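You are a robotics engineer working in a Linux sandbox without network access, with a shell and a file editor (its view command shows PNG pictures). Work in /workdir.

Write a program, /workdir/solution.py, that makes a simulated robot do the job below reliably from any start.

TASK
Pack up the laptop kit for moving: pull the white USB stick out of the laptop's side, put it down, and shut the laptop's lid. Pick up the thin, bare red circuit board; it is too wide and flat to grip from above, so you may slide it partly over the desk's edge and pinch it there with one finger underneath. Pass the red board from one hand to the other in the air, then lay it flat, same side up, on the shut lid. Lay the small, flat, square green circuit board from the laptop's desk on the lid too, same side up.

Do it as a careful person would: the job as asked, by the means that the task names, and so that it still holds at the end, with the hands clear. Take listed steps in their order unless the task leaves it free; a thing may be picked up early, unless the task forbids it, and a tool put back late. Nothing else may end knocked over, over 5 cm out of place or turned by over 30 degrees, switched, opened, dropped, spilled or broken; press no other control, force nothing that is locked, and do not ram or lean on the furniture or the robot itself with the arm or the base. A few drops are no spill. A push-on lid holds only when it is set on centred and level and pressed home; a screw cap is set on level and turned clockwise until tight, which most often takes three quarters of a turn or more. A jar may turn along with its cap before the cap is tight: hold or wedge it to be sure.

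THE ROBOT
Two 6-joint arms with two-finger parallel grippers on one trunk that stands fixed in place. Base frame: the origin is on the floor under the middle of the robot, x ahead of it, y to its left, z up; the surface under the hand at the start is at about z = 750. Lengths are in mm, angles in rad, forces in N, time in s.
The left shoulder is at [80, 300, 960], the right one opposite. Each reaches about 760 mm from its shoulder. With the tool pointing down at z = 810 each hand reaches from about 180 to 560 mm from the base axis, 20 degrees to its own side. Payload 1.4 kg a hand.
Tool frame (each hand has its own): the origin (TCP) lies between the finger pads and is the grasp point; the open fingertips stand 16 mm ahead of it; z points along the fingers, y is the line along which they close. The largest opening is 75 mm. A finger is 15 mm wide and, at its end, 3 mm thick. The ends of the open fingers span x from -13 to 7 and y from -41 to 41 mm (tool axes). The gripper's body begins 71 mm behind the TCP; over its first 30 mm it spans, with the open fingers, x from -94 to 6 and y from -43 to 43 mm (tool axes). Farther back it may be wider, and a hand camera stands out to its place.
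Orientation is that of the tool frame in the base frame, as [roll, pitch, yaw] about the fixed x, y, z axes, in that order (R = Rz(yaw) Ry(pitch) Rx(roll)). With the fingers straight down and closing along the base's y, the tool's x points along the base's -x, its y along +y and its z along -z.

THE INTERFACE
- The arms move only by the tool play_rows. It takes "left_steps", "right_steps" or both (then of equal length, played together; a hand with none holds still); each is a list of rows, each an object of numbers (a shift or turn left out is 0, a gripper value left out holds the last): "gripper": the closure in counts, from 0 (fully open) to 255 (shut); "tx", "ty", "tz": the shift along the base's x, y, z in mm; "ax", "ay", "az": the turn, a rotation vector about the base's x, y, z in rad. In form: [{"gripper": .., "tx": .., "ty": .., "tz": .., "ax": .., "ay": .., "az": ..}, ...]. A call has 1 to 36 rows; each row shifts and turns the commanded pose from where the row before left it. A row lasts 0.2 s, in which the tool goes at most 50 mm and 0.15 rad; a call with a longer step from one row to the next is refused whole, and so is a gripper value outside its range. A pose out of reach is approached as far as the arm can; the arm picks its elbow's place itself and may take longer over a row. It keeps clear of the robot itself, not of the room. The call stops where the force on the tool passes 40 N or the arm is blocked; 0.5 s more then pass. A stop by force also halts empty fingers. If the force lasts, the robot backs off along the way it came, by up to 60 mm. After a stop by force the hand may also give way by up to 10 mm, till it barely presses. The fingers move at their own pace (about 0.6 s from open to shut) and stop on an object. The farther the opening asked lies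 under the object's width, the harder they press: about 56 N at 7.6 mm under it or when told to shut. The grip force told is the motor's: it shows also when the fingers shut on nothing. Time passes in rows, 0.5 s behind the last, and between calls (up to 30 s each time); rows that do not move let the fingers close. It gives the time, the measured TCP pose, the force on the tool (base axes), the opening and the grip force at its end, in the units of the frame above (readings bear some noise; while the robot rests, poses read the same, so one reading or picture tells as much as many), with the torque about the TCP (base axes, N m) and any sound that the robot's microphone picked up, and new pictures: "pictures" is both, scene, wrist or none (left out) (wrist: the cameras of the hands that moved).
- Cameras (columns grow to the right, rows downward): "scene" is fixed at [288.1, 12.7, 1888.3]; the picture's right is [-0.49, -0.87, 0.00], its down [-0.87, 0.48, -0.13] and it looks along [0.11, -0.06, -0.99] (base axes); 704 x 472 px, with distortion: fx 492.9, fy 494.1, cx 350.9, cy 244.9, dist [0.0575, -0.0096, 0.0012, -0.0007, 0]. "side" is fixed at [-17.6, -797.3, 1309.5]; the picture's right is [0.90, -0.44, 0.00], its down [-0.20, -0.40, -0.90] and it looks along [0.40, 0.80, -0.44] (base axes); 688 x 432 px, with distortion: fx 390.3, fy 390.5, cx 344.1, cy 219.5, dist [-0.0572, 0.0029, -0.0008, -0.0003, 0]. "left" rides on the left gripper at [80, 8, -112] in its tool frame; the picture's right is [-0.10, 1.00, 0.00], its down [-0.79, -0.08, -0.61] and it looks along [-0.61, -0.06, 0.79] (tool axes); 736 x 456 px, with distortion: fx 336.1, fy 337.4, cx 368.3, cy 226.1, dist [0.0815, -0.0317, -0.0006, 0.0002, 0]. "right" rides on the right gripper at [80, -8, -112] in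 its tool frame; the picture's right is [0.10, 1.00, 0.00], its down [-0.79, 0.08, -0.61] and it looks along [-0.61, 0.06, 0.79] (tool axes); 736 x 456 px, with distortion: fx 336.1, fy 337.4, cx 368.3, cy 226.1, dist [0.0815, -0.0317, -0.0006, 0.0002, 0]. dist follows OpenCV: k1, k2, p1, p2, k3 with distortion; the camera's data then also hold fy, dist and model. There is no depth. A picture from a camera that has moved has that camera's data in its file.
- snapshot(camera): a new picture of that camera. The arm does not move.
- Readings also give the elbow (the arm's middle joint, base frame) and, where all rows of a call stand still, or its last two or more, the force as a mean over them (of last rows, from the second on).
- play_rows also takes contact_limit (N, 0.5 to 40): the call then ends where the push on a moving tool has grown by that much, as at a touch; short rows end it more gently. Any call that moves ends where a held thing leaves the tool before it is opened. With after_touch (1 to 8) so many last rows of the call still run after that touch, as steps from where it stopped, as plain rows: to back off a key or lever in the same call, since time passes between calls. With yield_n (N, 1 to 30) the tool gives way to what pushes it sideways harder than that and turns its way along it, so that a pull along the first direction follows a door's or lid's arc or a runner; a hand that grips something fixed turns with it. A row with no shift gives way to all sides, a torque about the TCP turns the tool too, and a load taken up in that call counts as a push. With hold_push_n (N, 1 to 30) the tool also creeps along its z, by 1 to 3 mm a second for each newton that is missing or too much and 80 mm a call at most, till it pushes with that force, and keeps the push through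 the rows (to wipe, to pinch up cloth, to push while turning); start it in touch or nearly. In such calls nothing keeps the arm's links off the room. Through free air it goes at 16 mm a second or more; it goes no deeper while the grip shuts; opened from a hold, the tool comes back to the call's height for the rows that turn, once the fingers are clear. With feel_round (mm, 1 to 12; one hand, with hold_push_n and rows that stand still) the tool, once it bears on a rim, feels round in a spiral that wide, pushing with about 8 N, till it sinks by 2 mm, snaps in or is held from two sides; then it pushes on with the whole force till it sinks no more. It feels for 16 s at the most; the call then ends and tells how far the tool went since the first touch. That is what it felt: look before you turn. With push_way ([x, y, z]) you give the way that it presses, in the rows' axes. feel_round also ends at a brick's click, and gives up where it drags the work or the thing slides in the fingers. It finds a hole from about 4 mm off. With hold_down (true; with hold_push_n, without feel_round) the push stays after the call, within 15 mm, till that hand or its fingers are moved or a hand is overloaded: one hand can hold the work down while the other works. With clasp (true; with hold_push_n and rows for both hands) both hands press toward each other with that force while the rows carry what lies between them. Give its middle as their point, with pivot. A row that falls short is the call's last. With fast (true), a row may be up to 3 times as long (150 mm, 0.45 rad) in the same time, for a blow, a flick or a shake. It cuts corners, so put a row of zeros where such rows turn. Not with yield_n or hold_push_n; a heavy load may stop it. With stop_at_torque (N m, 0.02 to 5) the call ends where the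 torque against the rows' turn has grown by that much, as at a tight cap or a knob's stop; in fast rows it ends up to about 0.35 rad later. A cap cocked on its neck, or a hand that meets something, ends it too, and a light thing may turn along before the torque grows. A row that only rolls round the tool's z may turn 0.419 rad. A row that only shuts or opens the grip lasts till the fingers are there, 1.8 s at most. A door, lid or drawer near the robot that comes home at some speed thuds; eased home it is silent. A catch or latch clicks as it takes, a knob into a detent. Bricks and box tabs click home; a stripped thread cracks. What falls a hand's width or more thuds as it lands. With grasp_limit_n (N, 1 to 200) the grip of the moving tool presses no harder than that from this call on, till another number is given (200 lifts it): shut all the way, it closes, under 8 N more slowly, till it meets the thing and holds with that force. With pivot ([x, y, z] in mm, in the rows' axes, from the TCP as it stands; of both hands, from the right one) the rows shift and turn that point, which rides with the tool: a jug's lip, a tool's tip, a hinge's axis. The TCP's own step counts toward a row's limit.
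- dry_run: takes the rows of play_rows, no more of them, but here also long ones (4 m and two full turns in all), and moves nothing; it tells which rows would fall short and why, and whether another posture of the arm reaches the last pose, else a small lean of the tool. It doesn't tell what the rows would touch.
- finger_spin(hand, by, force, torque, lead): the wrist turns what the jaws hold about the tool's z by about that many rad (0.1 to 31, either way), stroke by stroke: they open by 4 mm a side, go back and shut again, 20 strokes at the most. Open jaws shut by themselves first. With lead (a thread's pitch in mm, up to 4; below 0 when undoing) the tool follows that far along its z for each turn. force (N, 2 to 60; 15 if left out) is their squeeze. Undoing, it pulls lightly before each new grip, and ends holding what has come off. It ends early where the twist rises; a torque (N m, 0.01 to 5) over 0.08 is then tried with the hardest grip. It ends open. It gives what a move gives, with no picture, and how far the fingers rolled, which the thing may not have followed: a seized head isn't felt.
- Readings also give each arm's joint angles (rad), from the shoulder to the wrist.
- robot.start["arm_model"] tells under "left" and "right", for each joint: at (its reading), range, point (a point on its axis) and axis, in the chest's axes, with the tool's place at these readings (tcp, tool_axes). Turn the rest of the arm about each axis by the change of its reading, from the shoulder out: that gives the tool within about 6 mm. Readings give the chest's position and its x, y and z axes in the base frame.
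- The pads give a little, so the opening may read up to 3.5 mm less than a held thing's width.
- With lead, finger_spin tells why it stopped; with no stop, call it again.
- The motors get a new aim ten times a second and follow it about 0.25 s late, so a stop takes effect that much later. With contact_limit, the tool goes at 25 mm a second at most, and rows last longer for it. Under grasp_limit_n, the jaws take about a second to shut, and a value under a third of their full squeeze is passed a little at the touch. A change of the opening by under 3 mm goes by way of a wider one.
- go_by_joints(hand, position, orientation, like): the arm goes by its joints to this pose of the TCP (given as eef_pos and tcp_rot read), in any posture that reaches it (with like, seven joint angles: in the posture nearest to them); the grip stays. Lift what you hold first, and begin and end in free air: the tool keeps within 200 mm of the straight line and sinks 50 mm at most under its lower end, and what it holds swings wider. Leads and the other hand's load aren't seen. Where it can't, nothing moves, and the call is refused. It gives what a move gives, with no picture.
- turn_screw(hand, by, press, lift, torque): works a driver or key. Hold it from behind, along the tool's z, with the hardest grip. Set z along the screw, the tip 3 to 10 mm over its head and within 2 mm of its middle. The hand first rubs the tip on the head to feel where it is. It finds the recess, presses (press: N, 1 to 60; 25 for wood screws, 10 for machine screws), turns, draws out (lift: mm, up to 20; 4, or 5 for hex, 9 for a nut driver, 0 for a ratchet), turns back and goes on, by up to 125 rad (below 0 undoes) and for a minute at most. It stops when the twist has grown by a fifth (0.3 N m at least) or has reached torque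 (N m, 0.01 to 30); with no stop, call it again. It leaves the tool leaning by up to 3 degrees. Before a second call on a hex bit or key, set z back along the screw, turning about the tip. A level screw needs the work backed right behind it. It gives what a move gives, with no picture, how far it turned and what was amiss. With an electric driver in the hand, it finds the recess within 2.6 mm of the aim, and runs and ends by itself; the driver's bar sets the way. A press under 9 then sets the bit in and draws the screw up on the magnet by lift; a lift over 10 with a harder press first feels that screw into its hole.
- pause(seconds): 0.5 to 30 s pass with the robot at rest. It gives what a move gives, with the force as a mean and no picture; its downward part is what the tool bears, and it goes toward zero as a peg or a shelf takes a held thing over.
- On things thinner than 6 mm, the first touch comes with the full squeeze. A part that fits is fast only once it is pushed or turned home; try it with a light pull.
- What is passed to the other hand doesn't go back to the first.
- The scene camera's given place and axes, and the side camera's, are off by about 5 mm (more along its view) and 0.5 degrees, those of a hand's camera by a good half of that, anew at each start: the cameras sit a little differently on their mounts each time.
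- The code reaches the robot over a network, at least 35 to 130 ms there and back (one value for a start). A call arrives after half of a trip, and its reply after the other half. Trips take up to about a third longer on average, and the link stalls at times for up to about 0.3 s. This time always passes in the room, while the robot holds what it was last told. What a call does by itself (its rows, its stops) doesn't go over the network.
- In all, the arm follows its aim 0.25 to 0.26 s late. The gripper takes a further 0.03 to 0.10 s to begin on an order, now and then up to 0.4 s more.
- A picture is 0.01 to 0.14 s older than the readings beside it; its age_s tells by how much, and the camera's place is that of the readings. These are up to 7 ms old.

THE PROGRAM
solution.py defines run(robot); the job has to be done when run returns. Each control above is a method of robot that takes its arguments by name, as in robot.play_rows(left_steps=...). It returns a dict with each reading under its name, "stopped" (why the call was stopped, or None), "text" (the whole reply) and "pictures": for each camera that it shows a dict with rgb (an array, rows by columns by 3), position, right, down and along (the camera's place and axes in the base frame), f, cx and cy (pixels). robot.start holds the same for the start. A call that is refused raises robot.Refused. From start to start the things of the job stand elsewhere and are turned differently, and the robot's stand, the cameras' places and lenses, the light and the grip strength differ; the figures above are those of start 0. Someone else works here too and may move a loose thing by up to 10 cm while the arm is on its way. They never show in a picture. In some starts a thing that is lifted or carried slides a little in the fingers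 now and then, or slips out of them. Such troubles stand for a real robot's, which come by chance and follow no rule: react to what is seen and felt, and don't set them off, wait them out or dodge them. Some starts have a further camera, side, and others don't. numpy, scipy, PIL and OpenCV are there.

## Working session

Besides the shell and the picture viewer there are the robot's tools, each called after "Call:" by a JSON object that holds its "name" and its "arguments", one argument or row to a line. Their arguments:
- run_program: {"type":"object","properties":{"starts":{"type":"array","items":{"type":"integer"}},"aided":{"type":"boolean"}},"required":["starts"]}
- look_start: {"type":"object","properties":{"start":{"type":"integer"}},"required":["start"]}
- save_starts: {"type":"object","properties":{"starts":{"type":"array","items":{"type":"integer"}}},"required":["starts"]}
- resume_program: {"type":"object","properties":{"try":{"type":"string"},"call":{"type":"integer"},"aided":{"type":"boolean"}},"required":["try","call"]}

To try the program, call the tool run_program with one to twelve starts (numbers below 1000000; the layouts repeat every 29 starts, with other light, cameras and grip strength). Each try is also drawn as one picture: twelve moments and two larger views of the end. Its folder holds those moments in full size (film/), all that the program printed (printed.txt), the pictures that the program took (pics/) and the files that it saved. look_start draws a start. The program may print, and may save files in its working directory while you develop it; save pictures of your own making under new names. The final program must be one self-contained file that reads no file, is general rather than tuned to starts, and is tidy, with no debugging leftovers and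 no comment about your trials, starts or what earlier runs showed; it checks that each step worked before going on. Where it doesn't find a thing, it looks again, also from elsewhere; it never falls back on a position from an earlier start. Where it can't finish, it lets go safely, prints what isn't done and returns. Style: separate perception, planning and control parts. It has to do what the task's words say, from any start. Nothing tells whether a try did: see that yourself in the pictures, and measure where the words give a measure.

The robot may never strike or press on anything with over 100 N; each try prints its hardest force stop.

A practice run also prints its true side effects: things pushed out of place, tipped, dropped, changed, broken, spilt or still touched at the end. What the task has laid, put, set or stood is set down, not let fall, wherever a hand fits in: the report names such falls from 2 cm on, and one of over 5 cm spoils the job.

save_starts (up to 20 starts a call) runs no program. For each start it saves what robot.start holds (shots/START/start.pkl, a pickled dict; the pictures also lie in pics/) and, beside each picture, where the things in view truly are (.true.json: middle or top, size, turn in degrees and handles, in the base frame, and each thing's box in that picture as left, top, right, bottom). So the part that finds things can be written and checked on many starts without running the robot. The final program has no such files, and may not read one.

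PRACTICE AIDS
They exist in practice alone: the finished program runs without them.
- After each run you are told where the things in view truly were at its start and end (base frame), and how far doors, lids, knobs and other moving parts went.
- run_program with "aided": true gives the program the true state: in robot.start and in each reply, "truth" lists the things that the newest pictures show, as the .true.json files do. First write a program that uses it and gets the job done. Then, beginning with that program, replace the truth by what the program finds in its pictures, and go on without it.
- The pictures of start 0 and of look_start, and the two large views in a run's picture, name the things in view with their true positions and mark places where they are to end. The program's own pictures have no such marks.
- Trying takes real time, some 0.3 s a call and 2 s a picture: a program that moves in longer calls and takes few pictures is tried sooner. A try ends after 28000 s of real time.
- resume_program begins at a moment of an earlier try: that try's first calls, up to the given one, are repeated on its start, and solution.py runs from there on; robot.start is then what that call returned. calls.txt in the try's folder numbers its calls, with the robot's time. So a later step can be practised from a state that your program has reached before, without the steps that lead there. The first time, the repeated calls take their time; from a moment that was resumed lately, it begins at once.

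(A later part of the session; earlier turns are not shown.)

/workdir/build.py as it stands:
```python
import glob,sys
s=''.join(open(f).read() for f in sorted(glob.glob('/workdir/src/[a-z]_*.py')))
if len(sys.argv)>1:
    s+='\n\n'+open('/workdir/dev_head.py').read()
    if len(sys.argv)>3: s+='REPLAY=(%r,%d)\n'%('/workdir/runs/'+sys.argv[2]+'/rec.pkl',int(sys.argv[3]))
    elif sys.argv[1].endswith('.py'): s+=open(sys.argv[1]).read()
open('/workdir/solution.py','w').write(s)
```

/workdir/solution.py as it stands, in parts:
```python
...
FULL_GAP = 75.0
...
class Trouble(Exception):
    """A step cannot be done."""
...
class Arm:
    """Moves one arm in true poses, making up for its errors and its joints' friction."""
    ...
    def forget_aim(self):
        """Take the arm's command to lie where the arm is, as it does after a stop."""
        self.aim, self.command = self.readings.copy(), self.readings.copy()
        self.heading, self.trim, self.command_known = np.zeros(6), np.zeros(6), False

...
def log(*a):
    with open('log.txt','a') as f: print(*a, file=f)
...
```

```bash
cd /workdir && cat src/f_control.py src/g_look.py
```

```text
# ======================================================================
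# Control
# ======================================================================

FRICTION_LAG = np.radians([0.09, 0.55, 0.44, 0.2, 0.3, 0.22])
ROW_LIMIT = 36
GRIP_FORCE = 35.0


def thinned(poses, step):
    """Poses along a path, one for each row, starting and ending gently."""
    changes = np.array([difference(a, b) for a, b in zip(poses, poses[1:])])
    lengths = np.maximum(np.linalg.norm(changes[:, :3], axis=1), 290 * np.linalg.norm(changes[:, 3:], axis=1))
    marks = np.r_[0, np.cumsum(lengths + 1e-9)]
    for count in itertools.count(1):
        ranks = np.arange(count)
        paces = np.minimum(0.4 + 0.3 * np.minimum(ranks, ranks[::-1]), 1.0)
        if paces.sum() * step >= marks[-1]:
            break
    places = np.interp(np.cumsum(paces) / paces.sum() * marks[-1], marks, np.arange(len(marks)))
    before = np.minimum(places.astype(int), len(changes) - 1)
    return [nudged(poses[k], changes[k] * (at - k)) for k, at in zip(before, places)]


class Arm:
    """Moves one arm in true poses, making up for its errors and its joints' friction."""

    def __init__(self, robot, side):
        self.robot, self.side = robot, side
        self.model = ArmModel(robot.start, side)
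        self.body = Body(self.model, side)
        self.partner, self.held, self.in_hand = None, None, None
        self.note(robot.start)
        self.forget_aim()

    def note(self, reply):
        self.reply = reply
        self.readings = np.array(reply[self.side + "_joint angles"], float)[JOINTS]
        self.gap = reply[self.side + "_finger_gap"]
        self.body.set_gap(self.gap)

    def forget_aim(self):
        """Take the arm's command to lie where the arm is, as it does after a stop."""
        self.aim, self.command = self.readings.copy(), self.readings.copy()
        self.heading, self.trim, self.command_known = np.zeros(6), np.zeros(6), False

    def fix_command(self):
        """In free air, put the command at a known place."""
        if not self.command_known:
            here, readings = self.model.read_pose(self.readings), self.readings
            self.note(self.robot.go_by_joints(
                hand=self.side, position=here[:3, 3].tolist(), like=np.insert(readings, 2, 0).tolist(),
                orientation=Rotation.from_matrix(here[:3, :3]).as_euler("xyz").tolist()))
            self.aim, self.command, self.command_known = readings.copy(), readings.copy(), True

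    def joints(self):
        return self.model.true_joints(self.readings)

    def aimed_joints(self):
        return self.model.true_joints(self.aim)

    def tool(self):
        return self.model.tool(self.joints())

    def aimed_tool(self):
        return self.model.tool(self.aimed_joints())

    def load_frame(self):
        return self.tool() @ self.in_hand

    def balls(self):
        return self.body.balls(self.joints())

    def play(self, rows, **options):
        for first in range(0, len(rows), ROW_LIMIT):
            self.note(self.robot.play_rows(**{self.side + "_steps": rows[first:first + ROW_LIMIT]}, **options))
            self.partner.note(self.reply)
            if self.reply["stopped"]:
                self.forget_aim()
                raise Trouble(f"the {self.side} hand was stopped: {self.reply['stopped']}")

    def play_commands(self, commands, step, **options):
        start = self.model.read_pose(self.command)
        poses = [start] + thinned([start] + [self.model.read_pose(c) for c in commands], step)
        self.command = commands[-1]
        self.play([dict(zip(("tx", "ty", "tz", "ax", "ay", "az"), difference(a, b).tolist()))
                   for a, b in zip(poses, poses[1:])], **options)

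    def follow(self, path, step=36.0, **options):
        """Go through postures, each joint's command leading it by what its friction holds back."""
        commands = []
        for joints in path:
            aim = self.model.readings_for(joints)
            self.heading = np.clip(self.heading + (aim - self.aim) / 0.001, -1, 1)
            self.aim = aim
            commands.append(aim + FRICTION_LAG * self.heading + self.trim)
        self.play_commands(commands, step, **options)

    def miss(self):
        """How far the tool is from its aim."""
        return difference(self.tool(), self.aimed_tool())

    def settle(self, tolerance=1.5):
        """In free air, approach the aim anew until the tool is there."""
        for _ in range(5):
            if np.linalg.norm(self.miss()[:3]) < tolerance:
                return
            error = np.clip(self.aim - self.readings, -0.02, 0.02)
            self.trim += 0.25 * error
            self.heading = np.clip(self.heading + error / 0.008, -1, 1)
            self.play_commands([self.aim + FRICTION_LAG * self.heading + self.trim], 30.0)

    def check_arrival(self):
        if np.linalg.norm(self.miss()[:3]) > 8:
            raise Trouble(f"something holds the {self.side} hand back")

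    def glide(self, *targets, step=20.0, **options):
        """Take the tool through poses along straight lines."""
        path = straight_line(self.model, self.aimed_joints(), targets, min(step, 8.0))
        if path is None:
            raise Trouble(f"the {self.side} hand cannot reach its place")
        self.follow(path, step, **options)

    def ease_to(self, target):
        """Glide to a pose, a little higher if the fingertips drag on the desk and lag behind."""
        for lift in (0, 1.3, 2.6):
            self.glide(shifted(target, lift * Z), step=5)
            if np.linalg.norm(self.miss()[:2]) < 4:
                return

    def route_to(self, target, boxes):
        """Postures that take the tool to a pose, clear of the boxes and the other arm, or None."""
        self.fix_command()
        goal = posture_for(self.model, target)
        if goal is None:
            return None
        return find_route(self.body, self.aimed_joints(), goal, boxes, self.partner.balls())

    def travel(self, target, boxes):
        route = self.route_to(target, boxes)
        if route is None:
            raise Trouble(f"there is no clear way for the {self.side} hand")
        self.follow(route)

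    def set_gap(self, gap):
        self.play([{"gripper": float(np.clip(255 * (1 - gap / FULL_GAP), 0, 255))}], grasp_limit_n=GRIP_FORCE)

    def grip(self, name, width):
        """Close the fingers on a thing of this width, and check that they hold it."""
        self.set_gap(width - 10)
        self.held = (name, width)
        self.check_hold()

    def holds(self):
        return self.held is not None and max(self.held[1] - 5, 2) < self.gap < self.held[1] + 3

    def check_hold(self):
        if not self.holds():
            raise Trouble(f"the {self.side} hand does not hold the {self.held[0]}")

    def release(self, gap=FULL_GAP):
        self.held, self.body.load = None, np.zeros((0, 4))
        self.set_gap(gap)

    def look(self):
        """The hand camera's view, without the hand's own parts."""
        self.play([{}], pictures="wrist")
        tool, fingers, roots = self.tool(), self.body.fingers[:, :3], finger_balls(FULL_GAP)[:, :3]
        view = View(self.reply["pictures"][self.side], tool @ self.model.mount)
        roots = roots[roots[:, 2] == roots[:, 2].min()]
        for part in (fingers[fingers[:, 1] > 0], fingers[fingers[:, 1] < 0], np.vstack([roots, roots - 35 * Z])):
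            view.hide(place(tool, part))
        return view


# ======================================================================
# Looking about
# ======================================================================

# Places for the left hand from which its camera sees the keyboard: the tool's offset from
# the keyboard's middle, its roll, and its lean about x and y. The right hand mirrors them.
KEYBOARD_VIEWS = [(-140, 230, 100, 0.7, -0.8, 0.0), (-80, 80, 120, 1.1, -0.5, -0.8),
                  (-80, 120, 90, 0.4, 0.6, -0.6), (-20, 150, 100, -0.6, -0.7, 0.0),
                  (-20, 220, 80, -0.9, -0.7, -0.6), (-140, 120, 100, -1.8, 0.5, -0.4),
                  (-30, 120, 90, 1.4, -0.6, 0.2)]
# Places for the right hand from which its camera sees the desk's right part, and further ones,
# which take in the lid too: the tool's x and y, its heading and its forward lean.
DESK_VIEWS = [(250, -340, 0, 0), (335, -340, 0, 0), (400, -340, 0, 0.15)]
FURTHER_VIEWS = [(340, -150, 0.9, 0.45), (410, -200, 1.3, 0.45), (320, -470, 0.4, 0), (320, -230, -0.4, 0)]
LEVEL_KEYBOARD = [20, 20, 1e-3, 1e-3, 1e-3, 0.1]


class Lookout:
    """Moves the cameras about and keeps the record of the desk up to date."""

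    def __init__(self, robot, left, right):
        self.robot, self.left, self.right = robot, left, right
        self.desk = Desk(flat_pose(470, 0, NOMINAL_DESK + DECK_HEIGHT, 0))

    def park(self, arm):
        target = pose((330, 330 * SIDE_SIGN[arm.side], self.desk.height() + 150), DOWN)
        if abs(difference(arm.tool(), target) / np.repeat([10, 0.1], 3)).max() > 1:
            arm.travel(target, self.desk.everything())

    def fixed_view(self, camera):
        return View(self.robot.snapshot(camera=camera)["pictures"][camera])

    def find_laptop(self):
        for camera in ("scene", "side", "left", "right"):
            if camera in self.robot.start["pictures"]:
                outline = find_keyboard(self.fixed_view(camera), self.desk.keyboard, (200, 250), 0.5, LEVEL_KEYBOARD)
                if outline is not None:
                    return outline.frame
        raise Trouble("the laptop's keyboard is not seen")

    def tour_keyboard(self, arm):
        """The hand camera's views of the keyboard, each with the joints' readings."""
        sign, shots = SIDE_SIGN[arm.side], []
        arm.set_gap(FULL_GAP)
        for x, y, z, roll, lean_x, lean_y in KEYBOARD_VIEWS:
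            axes = turn((sign * lean_x, lean_y, 0)) @ turn(sign * roll * Z) @ DOWN
            route = arm.route_to(pose(self.desk.keyboard[:3, 3] + (x, sign * y, z), axes), self.desk.everything())
            if route is not None:
                arm.follow(route)
                shots.append((arm.look(), arm.readings))
        self.park(arm)
        return shots

    def sight_fingers(self, arm, views, calibration):
        """Give the calibration the fingertips as the hand's camera sees them."""
        view = View(self.robot.start["pictures"][arm.side], arm.model.mount)
        brightest = finger_silhouette(views + [view])
        for tip in (FINGERTIP, FINGERTIP * [1, -1, 1]):
            pixel = find_fingertip(brightest, view.project(tip))
            if pixel is not None:
                calibration.add_fingertip(arm.side, tip, view.bearings(pixel)[0])

    def calibrate(self):
        """Find where the laptop truly is, and with it the errors of both arms."""
        desk, arms = self.desk, (self.left, self.right)
        desk.keyboard = self.find_laptop()
        shots = {arm: self.tour_keyboard(arm) for arm in arms}
        calibration = Calibration({arm.side: arm.model for arm in arms}, desk.keyboard)
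        for arm in arms:
            self.sight_fingers(arm, [view for view, _ in shots[arm]], calibration)
        for reach, yaw_range, freedom in (((60, 60), 0.15, [20, 20, 20, 0.1, 0.1, 0.1]),
                                          ((9, 9), 0.0, [4, 4, 4, 0.015, 0.015, 0.015])):
            calibration.sightings = []
            for arm in arms:
                for view, readings in shots[arm]:
                    view.frame = arm.model.tool(arm.model.true_joints(readings)) @ arm.model.mount
                    outline = find_keyboard(view, calibration.keyboard, reach, yaw_range, freedom)
                    if outline is not None:
                        calibration.add_keyboard(arm.side, readings, outline.rays)
            calibration.fit_without_strays()
        if min(calibration.count(arm.side) for arm in arms) < 4:
            raise Trouble("the hands' cameras did not see the keyboard well enough")
        desk.keyboard = calibration.keyboard

    def find_stick(self):
        """The stick's frame, in its port or on the desk beside the laptop."""
        arm, desk = self.left, self.desk
        arm.set_gap(FULL_GAP)
        for out, height in ((10, 45), (50, 70), (-20, 90)):
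            arm.travel(shifted(stick_grip(desk.at_port(out)), height * Z), desk.everything())
            stick = find_stick(arm.look(), desk.at_port(30), (45, 90), 0.5)
            if stick is not None:
                return stick
        raise Trouble("the white stick is not seen")

    def keyboard_shows(self):
        return find_keyboard(self.fixed_view("scene"), self.desk.keyboard, (30, 30), 0.05, LEVEL_KEYBOARD) is not None

    def spot_board(self, view, colour):
        """The outline of a board that lies flat on the desk or on the lid, or None."""
        desk = self.desk
        for level, reach, on_lid in ((desk.on_desk(365, -330), (165, 260), False), (desk.on_lid(), (125, 180), True)):
            outline = find_board(view, colour, level, reach)
            if outline is not None and (desk.inside_lid(outline.frame[:3, 3]) > 0) == on_lid:
                return outline
        return None

    def survey(self, *wanted):
        """Find the boards, the desk's edge and the bare places on the desk's right part."""
        arm, desk = self.right, self.desk
        views, outlines = [], {}
        arm.set_gap(FULL_GAP)
        for x, y, heading, lean in DESK_VIEWS + FURTHER_VIEWS:
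            axes = turn(heading * Z) @ turn(-lean * Y) @ DOWN
            arm.travel(pose((x, y, desk.height() + 205), axes), desk.everything())
            views.append(arm.look())
            for colour in BOARD_SIZES:
                outline = self.spot_board(views[-1], colour)
                if outline is not None and outline.outweighs(outlines.get(colour)):
                    outlines[colour], desk.boards[colour] = outline, outline.frame
            if desk.edge is None:
                front = desk.keyboard[0, 3] + DECK_FRONT
                desk.edge = find_desk_edge(views[-1], desk.height(), (175, front - 30), (-560, -150))
            missing = [f"the {colour} board" for colour in wanted if colour not in outlines]
            missing += ["the desk's edge"] * (desk.edge is None)
            if len(views) >= len(DESK_VIEWS) and not missing:
                points = grid_points(np.arange(180, 640, 4.0), np.arange(-660, -60, 4.0)) + desk.height() * Z
                desk.map_things(points, *find_clutter(views, points))
                return
        raise Trouble(f"{missing[0]} is not seen")

    def still_there(self, colour):
        """Whether the scene camera shows a board where it was last seen."""
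        view, board = self.fixed_view("scene"), self.desk.boards[colour]
        return search_rectangle(view, BOARD_LIKENESS[colour](view), BOARD_SIZES[colour], board, (20, 20), [0])[1] > 0.3

    def check_board(self, arm, colour, expected):
        """Measure from close by a board that should lie in this frame."""
        outline = find_board(arm.look(), colour, expected, (30, 30))
        if outline is None:
            raise Trouble(f"the {colour} board is not where it should be")
        self.desk.boards[colour] = aligned(outline.frame, expected)
        return self.desk.boards[colour]
```

```bash
cd /workdir && cat src/h_job.py; cat dev_head.py; cat L.sh
```

```text
# ======================================================================
# The job
# ======================================================================

ATTEMPTS = 6
STICK_OUT = 45.0
# A board is slid this lightly, so that it does not catch in the gap between two desks.
SKIM = 5.0


class Job:
    """The steps. Each one checks its result, and can be begun anew from wherever things stand."""

    def __init__(self, robot):
        self.robot = robot
        self.left, self.right = Arm(robot, "left"), Arm(robot, "right")
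        self.left.partner, self.right.partner = self.right, self.left
        self.lookout = Lookout(robot, self.left, self.right)
        self.desk = self.lookout.desk
        self.offer, self.pinched = None, False

    def unplug_stick(self):
        arm, desk = self.left, self.desk
        stick = self.lookout.find_stick()
        if desk.drawn_out(stick) < STICK_OUT / 2:
            grip, outward = stick_grip(stick), desk.keyboard[:3, 1]
            arm.set_gap(STICK[1] + 22)
            arm.glide(shifted(grip, 22 * Z))
            arm.settle()
            arm.glide(grip, step=8)
            arm.grip("white stick", STICK[1])
            for pull in (20, 32, 44, 56):
                arm.glide(shifted(grip, pull * outward), step=4)
                if difference(grip, arm.tool())[:3] @ outward > 18:
                    break
            else:
                raise Trouble("the stick does not come out")
            arm.glide(shifted(grip, STICK_OUT * outward), step=6)
            self.set_down(arm)
            if desk.drawn_out(self.lookout.find_stick()) < STICK_OUT / 2:
                raise Trouble("the stick is still at its port")

    def shut_lid(self):
        arm, desk = self.left, self.desk
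        arm.set_gap(0)
        (beside, behind), arc = plan_lid(arm.body, desk)
        arm.travel(beside, desk.everything())
        arm.glide(behind)
        desk.lid_angles = np.linspace(0, LID_STOP, 7)
        arm.glide(*arc[:-2], step=12)
        arm.glide(*arc[-2:], shifted(arc[-1], -13 * Z), step=5)
        ajar = self.height_above_support(arm)
        arm.glide(shifted(arc[-1], 60 * Z))
        if abs(ajar) > 6:
            raise Trouble("the fingers did not come to rest on a shut lid")
        desk.lid_angles = [0.0]
        self.lookout.park(arm)
        if self.lookout.keyboard_shows():
            desk.lid_angles = np.linspace(0, LID_STOP, 7)
            raise Trouble("the lid is still open")

    def pass_red(self):
        """Take up the red board with the right hand and give it to the left."""
        if not self.pinched:
            self.lookout.survey("red", "green")
            self.slide_red()
            self.pinch_red()
        self.hand_over()

    def slide_red(self):
        arm, desk = self.right, self.desk
        goal = plan_pinch(arm.body, desk, [desk.overhanging(y) for y in (-425, -410, -440, -395, -455)]).board
        slide = plan_slide(arm.body, desk, goal)
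        if clearance(slide.swept(), desk.board_boxes("red")) < 12:
            spot = free_spot(desk, slide.swept())
            self.pick_up(arm, "green")
            self.put_down(arm, "green", [spot])
        board = self.take(arm, "red", slide.grip, slide.boards[0])
        if desk.inside_lid(board[:3, 3]) > 0:
            self.carry(arm, "red", slide.grip.tool(goal))
        else:
            arm.glide(*[shifted(tool, SKIM * Z) for tool in Slide(slide.grip, board, goal).tools], step=10)
        arm.settle()
        arm.check_arrival()
        self.set_down(arm, opening=False)
        arm.check_hold()
        self.let_go(arm)
        self.lookout.check_board(arm, "red", goal)

    def pinch_red(self):
        arm, desk = self.right, self.desk
        if not 5 < desk.inside_edge(desk.boards["red"][:3, 3]) < 22:
            raise Trouble("the red board does not overhang as it should")
        pinch = plan_pinch(arm.body, desk, [desk.boards["red"]])
        self.offer = plan_handover(arm.body, self.left.body, desk, pinch)
        arm.set_gap(PINCH_GAP)
        arm.travel(pinch.before, desk.everything())
        arm.settle()
        arm.glide(pinch.around, step=10)
        arm.glide(shifted(pinch.around, 4 * Z), step=10)
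        arm.grip("red board", BOARD_THICKNESS)
        self.note_load(arm, "red", pinch.in_hand)
        arm.glide(pinch.lifted, pinch.over_desk, step=12)
        arm.check_hold()
        self.pinched = True

    def hand_over(self):
        giver, taker, desk = self.right, self.left, self.desk
        self.carry(giver, "red", self.offer)
        taker.set_gap(FULL_GAP)
        grip = self.taking_grip((0, 2))
        taker.travel(grip.tool(giver.load_frame()) @ pose(-50 * Z), desk.everything())
        outline = find_board(taker.look(), "red", giver.load_frame(), (30, 30), IN_THE_AIR)
        giver.check_hold()
        if outline is None:
            raise Trouble("the left hand does not see the red board")
        board = aligned(outline.frame, giver.load_frame())
        self.note_load(giver, "red", inverse(giver.tool()) @ board)
        grip = self.taking_grip([grip.quarters])
        self.close_on(taker, "red", grip, board)
        giver.check_hold()
        giver.release(30)
        self.pinched = False
        giver.glide(giver.aimed_tool() @ pose(-50 * Z), step=12)

    def taking_grip(self, ways_round):
        giver = self.right
        balls = giver.body.opened(30).balls(giver.joints())[:-len(giver.body.load)]
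        grip, _ = plan_taking(self.left.body, self.desk, giver.load_frame(), balls, giver.tool(), ways_round)
        if grip is None:
            raise Trouble("there is no room for the left hand to take the board")
        return grip

    def lay_board(self, arm, colour):
        """Lay a board on the hand's own half of the lid."""
        desk, sign = self.desk, SIDE_SIGN[arm.side]
        if not arm.holds() and not self.pinched:
            self.lookout.park(self.left)
            self.lookout.survey(colour)
            if desk.is_laid(colour):
                return
            if colour == "green" or desk.inside_lid(desk.boards[colour][:3, 3]) > 0:
                self.lookout.park(arm.partner)
                self.pick_up(arm, colour)
        if not arm.holds():
            self.pass_red()
        self.put_down(arm, colour, [desk.on_lid(x, sign * y) for y in (55, 100, 15) for x in (-15, -45)])
        if not desk.is_laid(colour):
            raise Trouble(f"the {colour} board does not lie on the lid")

    def finish(self):
        """Take the hands away, and see that both boards have stayed on the lid."""
        for arm, colour in ((self.left, "red"), (self.right, "green")):
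            self.park_hands()
            if colour not in self.desk.boards or not (self.desk.is_laid(colour) and self.lookout.still_there(colour)):
                self.lay_board(arm, colour)
                self.park_hands()

    def park_hands(self):
        for arm in (self.left, self.right):
            self.lookout.park(arm)

    def take(self, arm, colour, grip, expected):
        """Go to a board that lies in about this frame, measure it and grip it."""
        arm.set_gap(FULL_GAP)
        arm.travel(shifted(grip.tool(expected), 38 * Z), self.desk.everything())
        board = self.lookout.check_board(arm, colour, expected)
        change = difference(expected, board)
        if np.linalg.norm(change[:3]) > 15 or abs(change[5]) > 0.2:
            raise Trouble(f"the {colour} board has moved")
        self.close_on(arm, colour, grip, board)
        return board

    def close_on(self, arm, colour, grip, board):
        first, *others, last = grip.approach(board)
        if grip.opening < FULL_GAP:
            arm.set_gap(grip.opening)
        arm.glide(first)
        arm.settle()
        for tool in others:
            arm.ease_to(tool)
        arm.glide(last, step=5)
        arm.grip(f"{colour} board", grip.width)
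        self.note_load(arm, colour, inverse(grip.on_board))

    def note_load(self, arm, colour, in_hand):
        arm.in_hand, arm.body.load = in_hand, board_balls(colour, in_hand)
        self.desk.boards.pop(colour, None)

    def pick_up(self, arm, colour):
        self.take(arm, colour, plan_pick(arm.body, self.desk, colour), self.desk.boards[colour])

    def carry(self, arm, colour, target):
        arm.glide(*low_line(arm.body.hand(), arm.aimed_tool(), target, self.desk.below(colour)), step=16)
        arm.check_hold()

    def put_down(self, arm, colour, places):
        board = plan_lay(arm.body, self.desk, colour, arm.in_hand, arm.aimed_tool(), places)
        self.carry(arm, colour, shifted(board @ inverse(arm.in_hand), 14 * Z))
        self.set_down(arm)
        self.lookout.check_board(arm, colour, board)

    def height_above_support(self, arm, tool=None):
        """How far the fingers and their load are above the desk or the lid."""
        balls = moved_balls(arm.tool() if tool is None else tool, arm.body.hand())
        return (balls[:, 2] - balls[:, 3] - self.desk.support_under(balls[:, :3])).min()

    def set_down(self, arm, opening=True):
        """Lower what a hand holds until it or the fingers bear on what is below."""
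        tool = arm.aimed_tool()
        arm.glide(shifted(tool, -(self.height_above_support(arm, tool) + 2) * Z), step=5)
        if opening:
            self.let_go(arm)

    def let_go(self, arm):
        arm.release(min(arm.gap + 18, FULL_GAP))
        tool = arm.aimed_tool()
        arm.glide(tool @ pose(-12 * Z), step=6)
        arm.glide(tool @ pose(-40 * Z))
        arm.set_gap(FULL_GAP)

    def recover(self, for_good):
        """Bring the hands back to their parking places; a pinched board is kept for another attempt."""
        self.pinched = self.pinched and self.right.holds()
        for arm in (self.left, self.right):
            if arm is self.right and self.pinched and not for_good:
                continue
            try:
                if arm.holds() and not (arm is self.left and self.pinched):
                    self.set_down(arm, opening=False)
                if clearance(arm.balls(), self.desk.everything(), arm.partner.balls()) < 25:
                    self.let_go(arm)
                arm.release()
                self.lookout.park(arm)
            except (Trouble, self.robot.Refused) as trouble:
                print(f"The {arm.side} hand stays where it is: {trouble}.")

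    def attempt(self, step):
        for remaining in range(ATTEMPTS, 0, -1):
            try:
                step()
                return True
            except (Trouble, self.robot.Refused) as trouble:
                print(f"Trouble: {trouble}.")
                self.recover(for_good=remaining == 1)
        return False


def run(robot):
    job = Job(robot)
    steps = {"find the laptop": job.lookout.calibrate,
             "unplug the white stick and put it down": job.unplug_stick,
             "shut the lid": job.shut_lid,
             "pick up the red board and pass it to the other hand": job.pass_red,
             "lay the red board on the lid": lambda: job.lay_board(job.left, "red"),
             "lay the green board on the lid": lambda: job.lay_board(job.right, "green"),
             "take the hands away": job.finish}
    for done, step in enumerate(steps.values()):
        if not job.attempt(step):
            print("Not done: " + "; ".join(list(steps)[done:]) + ".")
            return
    print("The laptop kit is packed.")
# ---- development tracing (not part of the final program)
import pickle, os, time, sys, traceback
np.set_printoptions(precision=1, suppress=True, linewidth=200)
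def log(*a):
    with open('log.txt','a') as f: print(*a, file=f)
class Recorder:
    def __init__(self, robot, replay=None, upto=None):
        self.robot=robot; self.Refused=getattr(robot,'Refused',KeyError); self.calls=[]
        self.replay=[] if replay is None else replay['calls'][:upto]
        self.start=robot.start if replay is None else replay['start']
    def __getattr__(self, name):
        def call(**kw):
            k=len(self.calls)
            if k<len(self.replay):
                n,_,r=self.replay[k]
                assert n==name,(k,n,name)
                if isinstance(r,str): self.calls.append((name,kw,r)); raise self.Refused(r)
            else:
                try: r=getattr(self.robot,name)(**kw)
                except self.Refused as e:
                    self.calls.append((name,kw,str(e))); log('REFUSED',name,e); raise
            self.calls.append((name,kw,r))
            for t in r.get('truth',[]) if r.get('pictures') else []:
                if any(n in t['name'] for n in ('board','stick','laptop lid')):
                    log('      truth',t['name'],t['centre'],t.get('yaw'),t.get('tilt'),t.get('now',''))
            return r
        return call
def _trace():
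    play=Arm.play
    def traced(self,rows,**o):
        try: play(self,rows,**o)
        finally:
            names=[f.name for f in traceback.extract_stack()[:-1] if f.name not in('play_commands','follow','attempt','run','_run','<module>','<lambda>','<dictcomp>')][-3:]
            r=self.reply
            log('#%d'%len(self.robot.calls),'t%.0f'%r['clock'],self.side[0],'/'.join(names),'tool',self.tool()[:3,3],'miss',self.miss()[:3],'F',np.array(r[self.side+'_force']),'gap',self.gap,r['stopped'] or '',r.get('sound') or '')
    Arm.play=traced
    def wrap_(name,show):
        f=globals()[name]
        def g(*a,**k):
            t=time.process_time();r=f(*a,**k);s=show(r,*a,**k)
            if s: log('   ',name,s,'(%.1fs)'%(time.process_time()-t))
            return r
        globals()[name]=g
    def fr(F): return '%s yaw %.1f tilt %.1f'%(F[:3,3],np.degrees(yaw_of(F)),np.degrees(np.arccos(min(1,F[2,2]))))
    wrap_('find_board',lambda r,v,c,p,*a,**k:'%s z%.0f '%(c,p[2,3])+('-' if r is None else fr(r.frame)+' '+str(r.support)))
    wrap_('find_stick',lambda r,*a:'-' if r is None else fr(r))
    wrap_('find_desk_edge',lambda r,*a:'-' if r is None else fr(r))
    wrap_('plan_pinch',lambda r,*a:'dip %.0f at %s'%(np.degrees(r.dip),r.around[:3,3]))
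    wrap_('plan_handover',lambda r,*a:str(r[:3,3])+str(r[:3,2]))
    wrap_('free_spot',lambda r,*a:fr(r))
    wrap_('plan_lay',lambda r,*a:fr(r))
    bo=best_of
    def best(options,score,what):
        sc=[]
        def s2(o): sc.append(score(o)); return sc[-1]
        try: return bo(options,s2,what)
        finally: log('    best_of',what,'%.1f'%max(sc),'n',len(sc),'k',int(np.argmax(sc)))
    globals()['best_of']=best
    fit=Calibration.fit_without_strays
    def fit2(self):
        fit(self); log('    cal',len(self.sightings),len(self.fingertips),self.strays(),fr(self.keyboard))
    Calibration.fit_without_strays=fit2
    mt=Desk.map_things
    def mt2(self,*a):
        mt(self,*a); log('    clutter',[(inverse(b.to_box)[:2,3].round().tolist(),b.half[:2].round().tolist()) for b in self.clutter])
    Desk.map_things=mt2
    rec=Job.recover
    def rec2(self,*a,**k):
        log('!!! TROUBLE',sys.exc_info()[1]); return rec(self,*a,**k)
    Job.recover=rec2
_trace()
_run=run
REPLAY=None
def run(robot):
    r=Recorder(robot,*( (pickle.load(open(REPLAY[0],'rb')),REPLAY[1]) if REPLAY else ()))
    try: _run(r)
    finally:
        pickle.dump({'start':r.start,'calls':r.calls},open('rec.pkl','wb')); log('cpu',time.process_time())
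#!/bin/bash
# short log of a try
grep -v "tour_keyboard\|truth laptop lid\|/settle \|set_gap tool.*gap 7[45]" runs/$1/log.txt | sed 's/_run_code\///; s/  */ /g' | cut -c1-${2:-170}
```

```bash
cd /workdir && ls runs | tail -15; ls runs/018* | head -30; ./L.sh $(ls runs | tail -1) | tail -70
```

```text
017_start16
017_start17
017_start21
017_start25
017_start9
018_start60
018_start72
018_start77
018_start78
018_start79
018_start80
018_start82
018_start84
018_start85
018_start86
runs/018_start60:
calls.txt
film
film.png
log.txt
pics
printed.txt
rec.pkl
solution.py

runs/018_start72:
calls.txt
film
film.png
log.txt
pics
printed.txt
rec.pkl
solution.py

runs/018_start77:
calls.txt
film
film.png
log.txt
pics
printed.txt
rec.pkl
solution.py

#91 t179 r slide_red/check_board/look tool [ 289.7 -412.6 803.3] miss [-1.6 2.9 0.1] F [-0.6 -1.2 -1.9] gap 75.3 
 find_board red z755 [ 277.3 -410.5 756.2] yaw 0.5 tilt 0.0 [24 24 21 24] (0.1s)
 best_of pinch the red board 18.1 n 15 k 12
 plan_pinch dip 33 at [ 243.4 -435.8 753.9] (0.2s)
 best_of pass the board 0.2 n 54 k 12
 plan_handover [ 307.7 -249.1 810.6][-0.2 0.9 -0.4] (1.2s)
#92 t183 r pass_red/pinch_red/set_gap tool [ 290.1 -412.2 805.1] miss [-2. 2.5 -1.7] F [-0.3 -0.2 -1. ] gap 40.0 
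#93 t189 r pass_red/pinch_red/travel tool [ 245.1 -467.8 755.6] miss [-1.6 2.1 -1.7] F [-1.4 2.5 3.5] gap 40.0 
#97 t194 r pass_red/pinch_red/glide tool [ 244.8 -439.2 752.8] miss [-1.4 3.5 1.1] F [-1.8 1.3 2.5] gap 40.0 
#98 t195 r pass_red/pinch_red/glide tool [ 242.5 -434.7 757. ] miss [ 0.8 -1. 0.8] F [ 0.1 -2.3 -1.7] gap 40.0 
#99 t197 r pinch_red/grip/set_gap tool [ 240. -422.4 780.1] miss [ 3.4 -13.3 -22.3] F [ 0.2 -2.6 1.3] gap 5.3 
#100 t200 r pass_red/pinch_red/glide tool [ 303.9 -438.6 800.5] miss [-0.5 3.2 1.4] F [-2.6 2.6 0.6] gap 5.2 
#101 t204 r hand_over/carry/glide tool [ 304.6 -249.8 811. ] miss [ 3. 0.8 -0.4] F [ 0.2 -1.3 -3.3] gap 5.2 
#103 t209 l pass_red/hand_over/travel tool [ 332.3 -190.1 863.6] miss [-1.7 1.1 -1.9] F [-5.6 9.5 -0.7] gap 75.1 
#104 t210 l pass_red/hand_over/look tool [ 332.7 -190.2 864.6] miss [-2.1 1.1 -2.8] F [-3.7 5.8 -1.3] gap 75.1 
 find_board red z809 [ 332.2 -217.3 812.7] yaw 14.7 tilt 27.0 [24 22 19 23] (0.1s)
#105 t212 l hand_over/close_on/glide tool [ 324.7 -196.5 835.4] miss [ 0.2 -0.1 2.5] F [ 4.6 -8.3 -2.2] gap 75.1 
#111 t218 l close_on/ease_to/glide tool [ 330. -203.3 827.8] miss [-0. 0.5 -4.9] F [-2.6 4.4 1.4] gap 75.1 
#112 t220 l close_on/ease_to/glide tool [ 332.2 -208.5 826.5] miss [-0.4 -5.2 1.2] F [-4.7 8.9 0. ] gap 75.1 
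#113 t222 l close_on/ease_to/glide tool [ 333.2 -208.6 828.9] miss [-1.4 -5.1 0.1] F [-2.4 4.7 -2.6] gap 75.1 
#114 t222 l close_on/ease_to/glide tool [ 333.1 -208.4 828.8] miss [-1.3 -5.3 1.5] F [ 1.2 1.8 -2.1] gap 75.1 
#115 t226 l hand_over/close_on/glide tool [ 335.7 -214.9 822.7] miss [-1. -6.1 -0.7] F [-2.9 7.2 0.5] gap 75.1 
#116 t227 l close_on/grip/set_gap tool [ 336.1 -214. 822.2] miss [-1.4 -7. -0.2] F [0.7 1.4 0.9] gap 68.9 
#117 t228 r hand_over/release/set_gap tool [ 306.1 -249.6 811.5] miss [ 1.6 0.6 -0.8] F [ 0.5 -0.5 -1.2] gap 29.7 
#118 t230 r pass_red/hand_over/glide tool [ 320.2 -293.9 831.7] miss [-0.9 1.1 0.1] F [-1.2 2.6 1.6] gap 29.7 
 best_of lay the red board 19.9 n 48 k 8
 plan_lay [443.7 39.4 788. ] yaw 3.4 tilt 0.0 (0.5s)
#119 t236 l put_down/carry/glide tool [447.5 36.3 809.7] miss [-0.3 3.3 -1.6] F [ 1.2 -1. -0.1] gap 68.9 
#120 t238 l put_down/set_down/glide tool [446.9 36.7 798.9] miss [ 0.2 3. -3. ] F [-3.7 1.4 1. ] gap 68.9 
#122 t240 l set_down/let_go/glide tool [446.8 38.6 806.7] miss [0.2 1.1 1.1] F [-1.8 1.3 -2.3] gap 74.8 
#123 t242 l set_down/let_go/glide tool [447. 38.5 836.3] miss [ 0.1 1.1 -0.5] F [ 3. -1.6 -2.2] gap 74.8 
#125 t243 l put_down/check_board/look tool [447. 38.5 836.3] miss [ 0.1 1.1 -0.5] F [ 0.7 -0.3 -1.1] gap 74.8 
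 find_board red z788 [442.4 36.2 789.4] yaw 3.3 tilt 0.1 [24 24 22 24] (0.1s)
#126 t246 l lay_board/park/travel tool [330.7 330.5 901. ] miss [-0.8 -0.5 -0.6] F [ 4. -0.6 0.8] gap 74.8 
#128 t253 r lay_board/survey/travel tool [ 249.2 -341.7 955.1] miss [0.7 1.7 0.2] F [ 5.8 -0.3 1.2] gap 74.9 
#129 t254 r lay_board/survey/look tool [ 249.2 -341.8 955.6] miss [ 0.7 1.8 -0.3] F [ 2.4 -0.3 0.6] gap 74.9 
 find_board red z755 - (0.1s)
 find_board red z788 [433.7 30.9 787.9] yaw 4.1 tilt 0.3 [22 23 24 24] (0.1s)
 find_board green z755 - (0.0s)
 find_board green z788 - (0.0s)
#130 t256 r lay_board/survey/travel tool [ 335.7 -344. 955.2] miss [-0.8 4. 0.2] F [-4.5 -0.1 -2.6] gap 74.9 
#131 t257 r lay_board/survey/look tool [ 335.7 -344. 955.2] miss [-0.8 4. 0.2] F [-4.8 0. -1.7] gap 74.9 
 find_board red z755 - (0.0s)
 find_board red z788 - (0.1s)
 find_board green z755 [ 413.9 -442.8 754.9] yaw 33.4 tilt 0.0 [22 21 20 14] (0.1s)
#132 t258 r lay_board/survey/travel tool [ 399.4 -342.2 955.9] miss [ 0.6 2.2 -0.6] F [-6.5 0.1 -2.7] gap 74.9 
#133 t259 r lay_board/survey/look tool [ 399.4 -342.2 956.2] miss [ 0.6 2.2 -0.9] F [-3.7 0.2 -1.3] gap 74.9 
 find_board red z755 - (0.0s)
 find_board red z788 - (0.0s)
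 find_board green z755 [ 414. -443.5 755. ] yaw 33.6 tilt 0.0 [21 12 17 20] (0.1s)
 clutter [([584.0, -428.0], [52.0, 28.0]), ([608.0, -578.0], [28.0, 14.0]), ([612.0, -648.0], [24.0, 12.0]), ([626.0, -290.0], [10.0, 10.0]), ([632.0, -262.0], [4.0, 10.0
 best_of take the green board 15.0 n 16 k 0
#135 t262 r pick_up/take/travel tool [ 413.6 -444.2 803.8] miss [ 0.2 1.4 -0.8] F [-0.1 -0.4 2.5] gap 74.9 
#136 t263 r take/check_board/look tool [ 412.8 -443.9 803.4] miss [ 1. 1.1 -0.4] F [-0.7 0.4 1.1] gap 74.9 
 find_board green z755 [ 412.2 -444.5 755. ] yaw 32.8 tilt 0.0 [24 23 24 24] (0.1s)
#137 t264 r take/close_on/set_gap tool [ 412.3 -444.3 802.1] miss [1.5 1.5 0.9] F [-3.8 2.2 0.3] gap 63.8 
#138 t266 r take/close_on/glide tool [ 412.7 -446.1 780.8] miss [-0.5 1.6 -1.6] F [-0.2 0.5 1.8] gap 63.8 
#140 t268 r take/close_on/glide tool [ 412.7 -445.7 767. ] miss [-0.6 1.3 -1.8] F [ 1.1 -1.3 2.8] gap 63.4 
#141 t270 r close_on/grip/set_gap tool [ 412.7 -445.7 767. ] miss [-0.6 1.3 -1.8] F [0.3 0.7 3. ] gap 43.0 
 best_of lay the green board 19.9 n 48 k 8
 plan_lay [450.3 -70.4 788. ] yaw 3.4 tilt 0.0 (0.4s)
#142 t276 r put_down/carry/glide tool [450.8 -73.2 811.8] miss [-0.6 2.8 0.2] F [-8.4 -5.9 0.2] gap 43.0 
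#143 t278 r put_down/set_down/glide tool [451. -72.5 799. ] miss [-0.9 2. -3. ] F [-1.4 -1.9 2.7] gap 43.0 
#144 t279 r let_go/release/set_gap tool [450.8 -75.1 799.6] miss [-0.6 4.6 -3.6] F [-0.9 -3.1 2.2] gap 60.9 
#145 t281 r set_down/let_go/glide tool [451.8 -72.6 807. ] miss [-1.7 2.1 1. ] F [-2.3 -1.5 -1.8] gap 61.3 
#146 t282 r set_down/let_go/glide tool [451. -73. 831.8] miss [-0.9 2.5 4.3] F [ 2.2 1.4 -1.6] gap 61.3 
#148 t284 r put_down/check_board/look tool [451.7 -72.6 833.1] miss [-1.6 2.1 3. ] F [ 1.5 0.9 -1.5] gap 75.0 
 find_board green z788 [452.5 -71.8 789.6] yaw 3.7 tilt 0.1 [24 24 12 22] (0.1s)
#149 t287 r park_hands/park/travel tool [ 328.2 -330.7 899.9] miss [1.8 0.7 0.5] F [5.1 0.1 0. ] gap 75.0 
cpu 16.110882046
```

```bash
cd /workdir && cat > x8.py <<'EOF'

# fault injection: let the held thing go part of the way through a chosen move
import re
FAULTS = [("right", "red", "hand_over", 0.5), ("left", "red", "put_down", 0.2), ("left", "red", "put_down", 0.35),
          ("left", "red", "put_down", 0.5), ("right", "green", "lay_board", 0.3), ("right", "green", "lay_board", 0.68),
          ("right", "green", "lay_board", 0.78), ("right", "red", "pinch_red", 0.7), ("left", "white", "unplug_stick", 0.8), ("left", "red", "put_down", 0.8)]
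_n = int(open('/workdir/fault_counter').read())
try:
    _n = int(re.findall(r'start(\d+)', os.getcwd())[-1])
except Exception:
    open('/workdir/fault_counter', 'w').write(str(_n + 1))
FAULT = [FAULTS[_n % len(FAULTS)]]
_play = Arm.play
def faulty(self, rows, **o):
    names = [f.name for f in traceback.extract_stack()]
    if FAULT and self.held and len(rows) > 4:
        side, thing, where, part = FAULT[0]
        if side == self.side and self.held[0].startswith(thing) and where in names and 'set_down' not in names and (
                'carry' in names or where == 'pinch_red' or (where == 'unplug_stick' and sum(r.get('ty', 0) for r in rows) > 20)):
            FAULT.clear()
            k = int(len(rows) * part)
            _play(self, rows[:k], **o)
            log('@@@ FAULT', _n, os.getcwd(), side, thing, where, part)
            w = self.held[1]
            _play(self, [{"gripper": float(np.clip(255 * (1 - (w + 25) / FULL_GAP), 0, 255))}, {}, {}])
            _play(self, [{"gripper": float(np.clip(255 * (1 - (w - 10) / FULL_GAP), 0, 255))}], pictures='both')
            self.forget_aim()
            raise Trouble('injected slip')
    _play(self, rows, **o)
Arm.play = faulty
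EOF
echo 0 > fault_counter; python3 build.py x8.py; python3 -c "import ast;ast.parse(open('solution.py').read())"; ./L.sh 018_start86 | sed -n 8,40p
```

```text
#43 t91 l unplug_stick/glide tool [485.2 209.9 769.5] miss [-0.7 0.2 -0.5] F [0.6 0.9 2.1] gap 46.1 
#44 t93 l unplug_stick/grip/set_gap tool [484.9 209.4 768.8] miss [-0.4 0.7 0.2] F [-0.5 0.9 2. ] gap 23.1 
#45 t95 l unplug_stick/glide tool [485.3 214. 769.4] miss [-2. 16.1 -0.4] F [ 6.4 -5.3 -1.4] gap 23.1 
#46 t97 l unplug_stick/glide tool [485.2 215.5 769.3] miss [-2.5 26.6 -0.3] F [ 5.2 -7.8 -1.9] gap 23.1 
#47 t98 l unplug_stick/glide tool [482.6 250.3 766.8] miss [-0.7 3.7 2.2] F [ 4.5 -1. -3.5] gap 23.1 
#48 t99 l unplug_stick/glide tool [481.8 251.1 765.6] miss [0. 3.9 3.4] F [-0.4 0.3 -1.3] gap 23.1 
#49 t101 l unplug_stick/set_down/glide tool [482.1 251.9 765.2] miss [-0.3 3.1 -2.4] F [ 0. -0.1 2.6] gap 23.1 
#50 t102 l let_go/release/set_gap tool [485.8 252.6 765.5] miss [-4. 2.4 -2.7] F [-0.9 0.2 2.3] gap 41.3 
#51 t104 l set_down/let_go/glide tool [481.5 253.1 772.7] miss [0.2 1.9 2.1] F [-0.3 -0.4 -2.3] gap 41.3 
#52 t105 l set_down/let_go/glide tool [481.2 253.1 800.5] miss [0.5 1.9 2.3] F [ 0.3 0. -2.3] gap 41.3 
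#55 t108 l unplug_stick/find_stick/travel tool [482.7 224.2 812.3] miss [-0.9 -0.3 1.7] F [-0.2 1.1 -2.9] gap 75.0 
#56 t109 l unplug_stick/find_stick/look tool [482.7 224.2 812.3] miss [-0.9 -0.3 1.7] F [ 0.9 0.2 -2.2] gap 75.0 
 find_stick [483.2 233.1 765.4] yaw 93.4 tilt 0.0 (0.0s)
#57 t112 l shut_lid/set_gap tool [482.5 223.2 814.5] miss [-0.8 0.7 -0.4] F [-0.5 1.2 -1.2] gap 0.1 
 best_of shut the lid 12.0 n 3 k 0
#58 t117 l shut_lid/travel tool [655.6 214.5 942.9] miss [-0.9 1.1 -2.5] F [-9.3 0.4 2.4] gap 0.1 
#59 t119 l shut_lid/glide tool [720.9 149.2 936. ] miss [ 0.1 -1.3 -4. ] F [-8.8 0.6 1.4] gap 0.1 
#61 t128 l shut_lid/glide tool [437.5 129.9 834.4] miss [-7.6 0.9 -4.8] F [0.6 0.1 2.1] gap 0.1 
#62 t131 l shut_lid/glide tool [429.4 130. 796.6] miss [ -6.2 0.4 -11.8] F [-0.8 2.6 8.6] gap 0.1 
#63 t133 l shut_lid/glide tool [425.5 129.9 857. ] miss [-2.3 0.4 0.8] F [-0.3 1.5 -2.6] gap 0.1 
#64 t136 l shut_lid/park/travel tool [330.7 328.2 900.2] miss [-0.7 1.8 0.2] F [ 3.1 -0.5 -0.9] gap 0.1 
#67 t139 r pass_red/survey/travel tool [ 250.8 -339.8 955.1] miss [-0.8 -0.2 0.2] F [-1.2 1.6 -1.1] gap 74.9 
#68 t139 r pass_red/survey/look tool [ 250.5 -339.8 954.9] miss [-0.6 -0.2 0.4] F [ 1.2 -0.2 1.3] gap 74.9 
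 find_board red z755 [ 318.2 -334.1 754.9] yaw -69.9 tilt 0.0 [24 23 5 21] (0.1s)
 find_board green z755 - (0.0s)
 find_board green z788 - (0.0s)
 find_desk_edge [ 263. -355. 750.4] yaw 0.3 tilt 0.0 (0.2s)
#69 t141 r pass_red/survey/travel tool [ 335.7 -341.2 955. ] miss [-0.7 1.2 0.4] F [-4.1 -0.1 -1.8] gap 74.9 
#70 t142 r pass_red/survey/look tool [ 336.2 -341.3 954.9] miss [-1.2 1.3 0.5] F [-4.3 0.6 -0.7] gap 74.9 
 find_board red z755 [ 319.5 -332.4 754.9] yaw -69.9 tilt 0.0 [23 22 14 22] (0.1s)
 find_board green z755 [ 413.6 -442.6 754.9] yaw 33.5 tilt 0.0 [22 21 20 12] (0.1s)
#71 t144 r pass_red/survey/travel tool [ 400. -340.7 955.2] miss [-0. 0.7 0.1] F [-5.4 0.5 -1.9] gap 74.9 
#72 t145 r pass_red/survey/look tool [ 401.1 -340. 955.6] miss [-1.1 0. -0.2] F [-4.6 -1.1 -1.2] gap 74.9 
```

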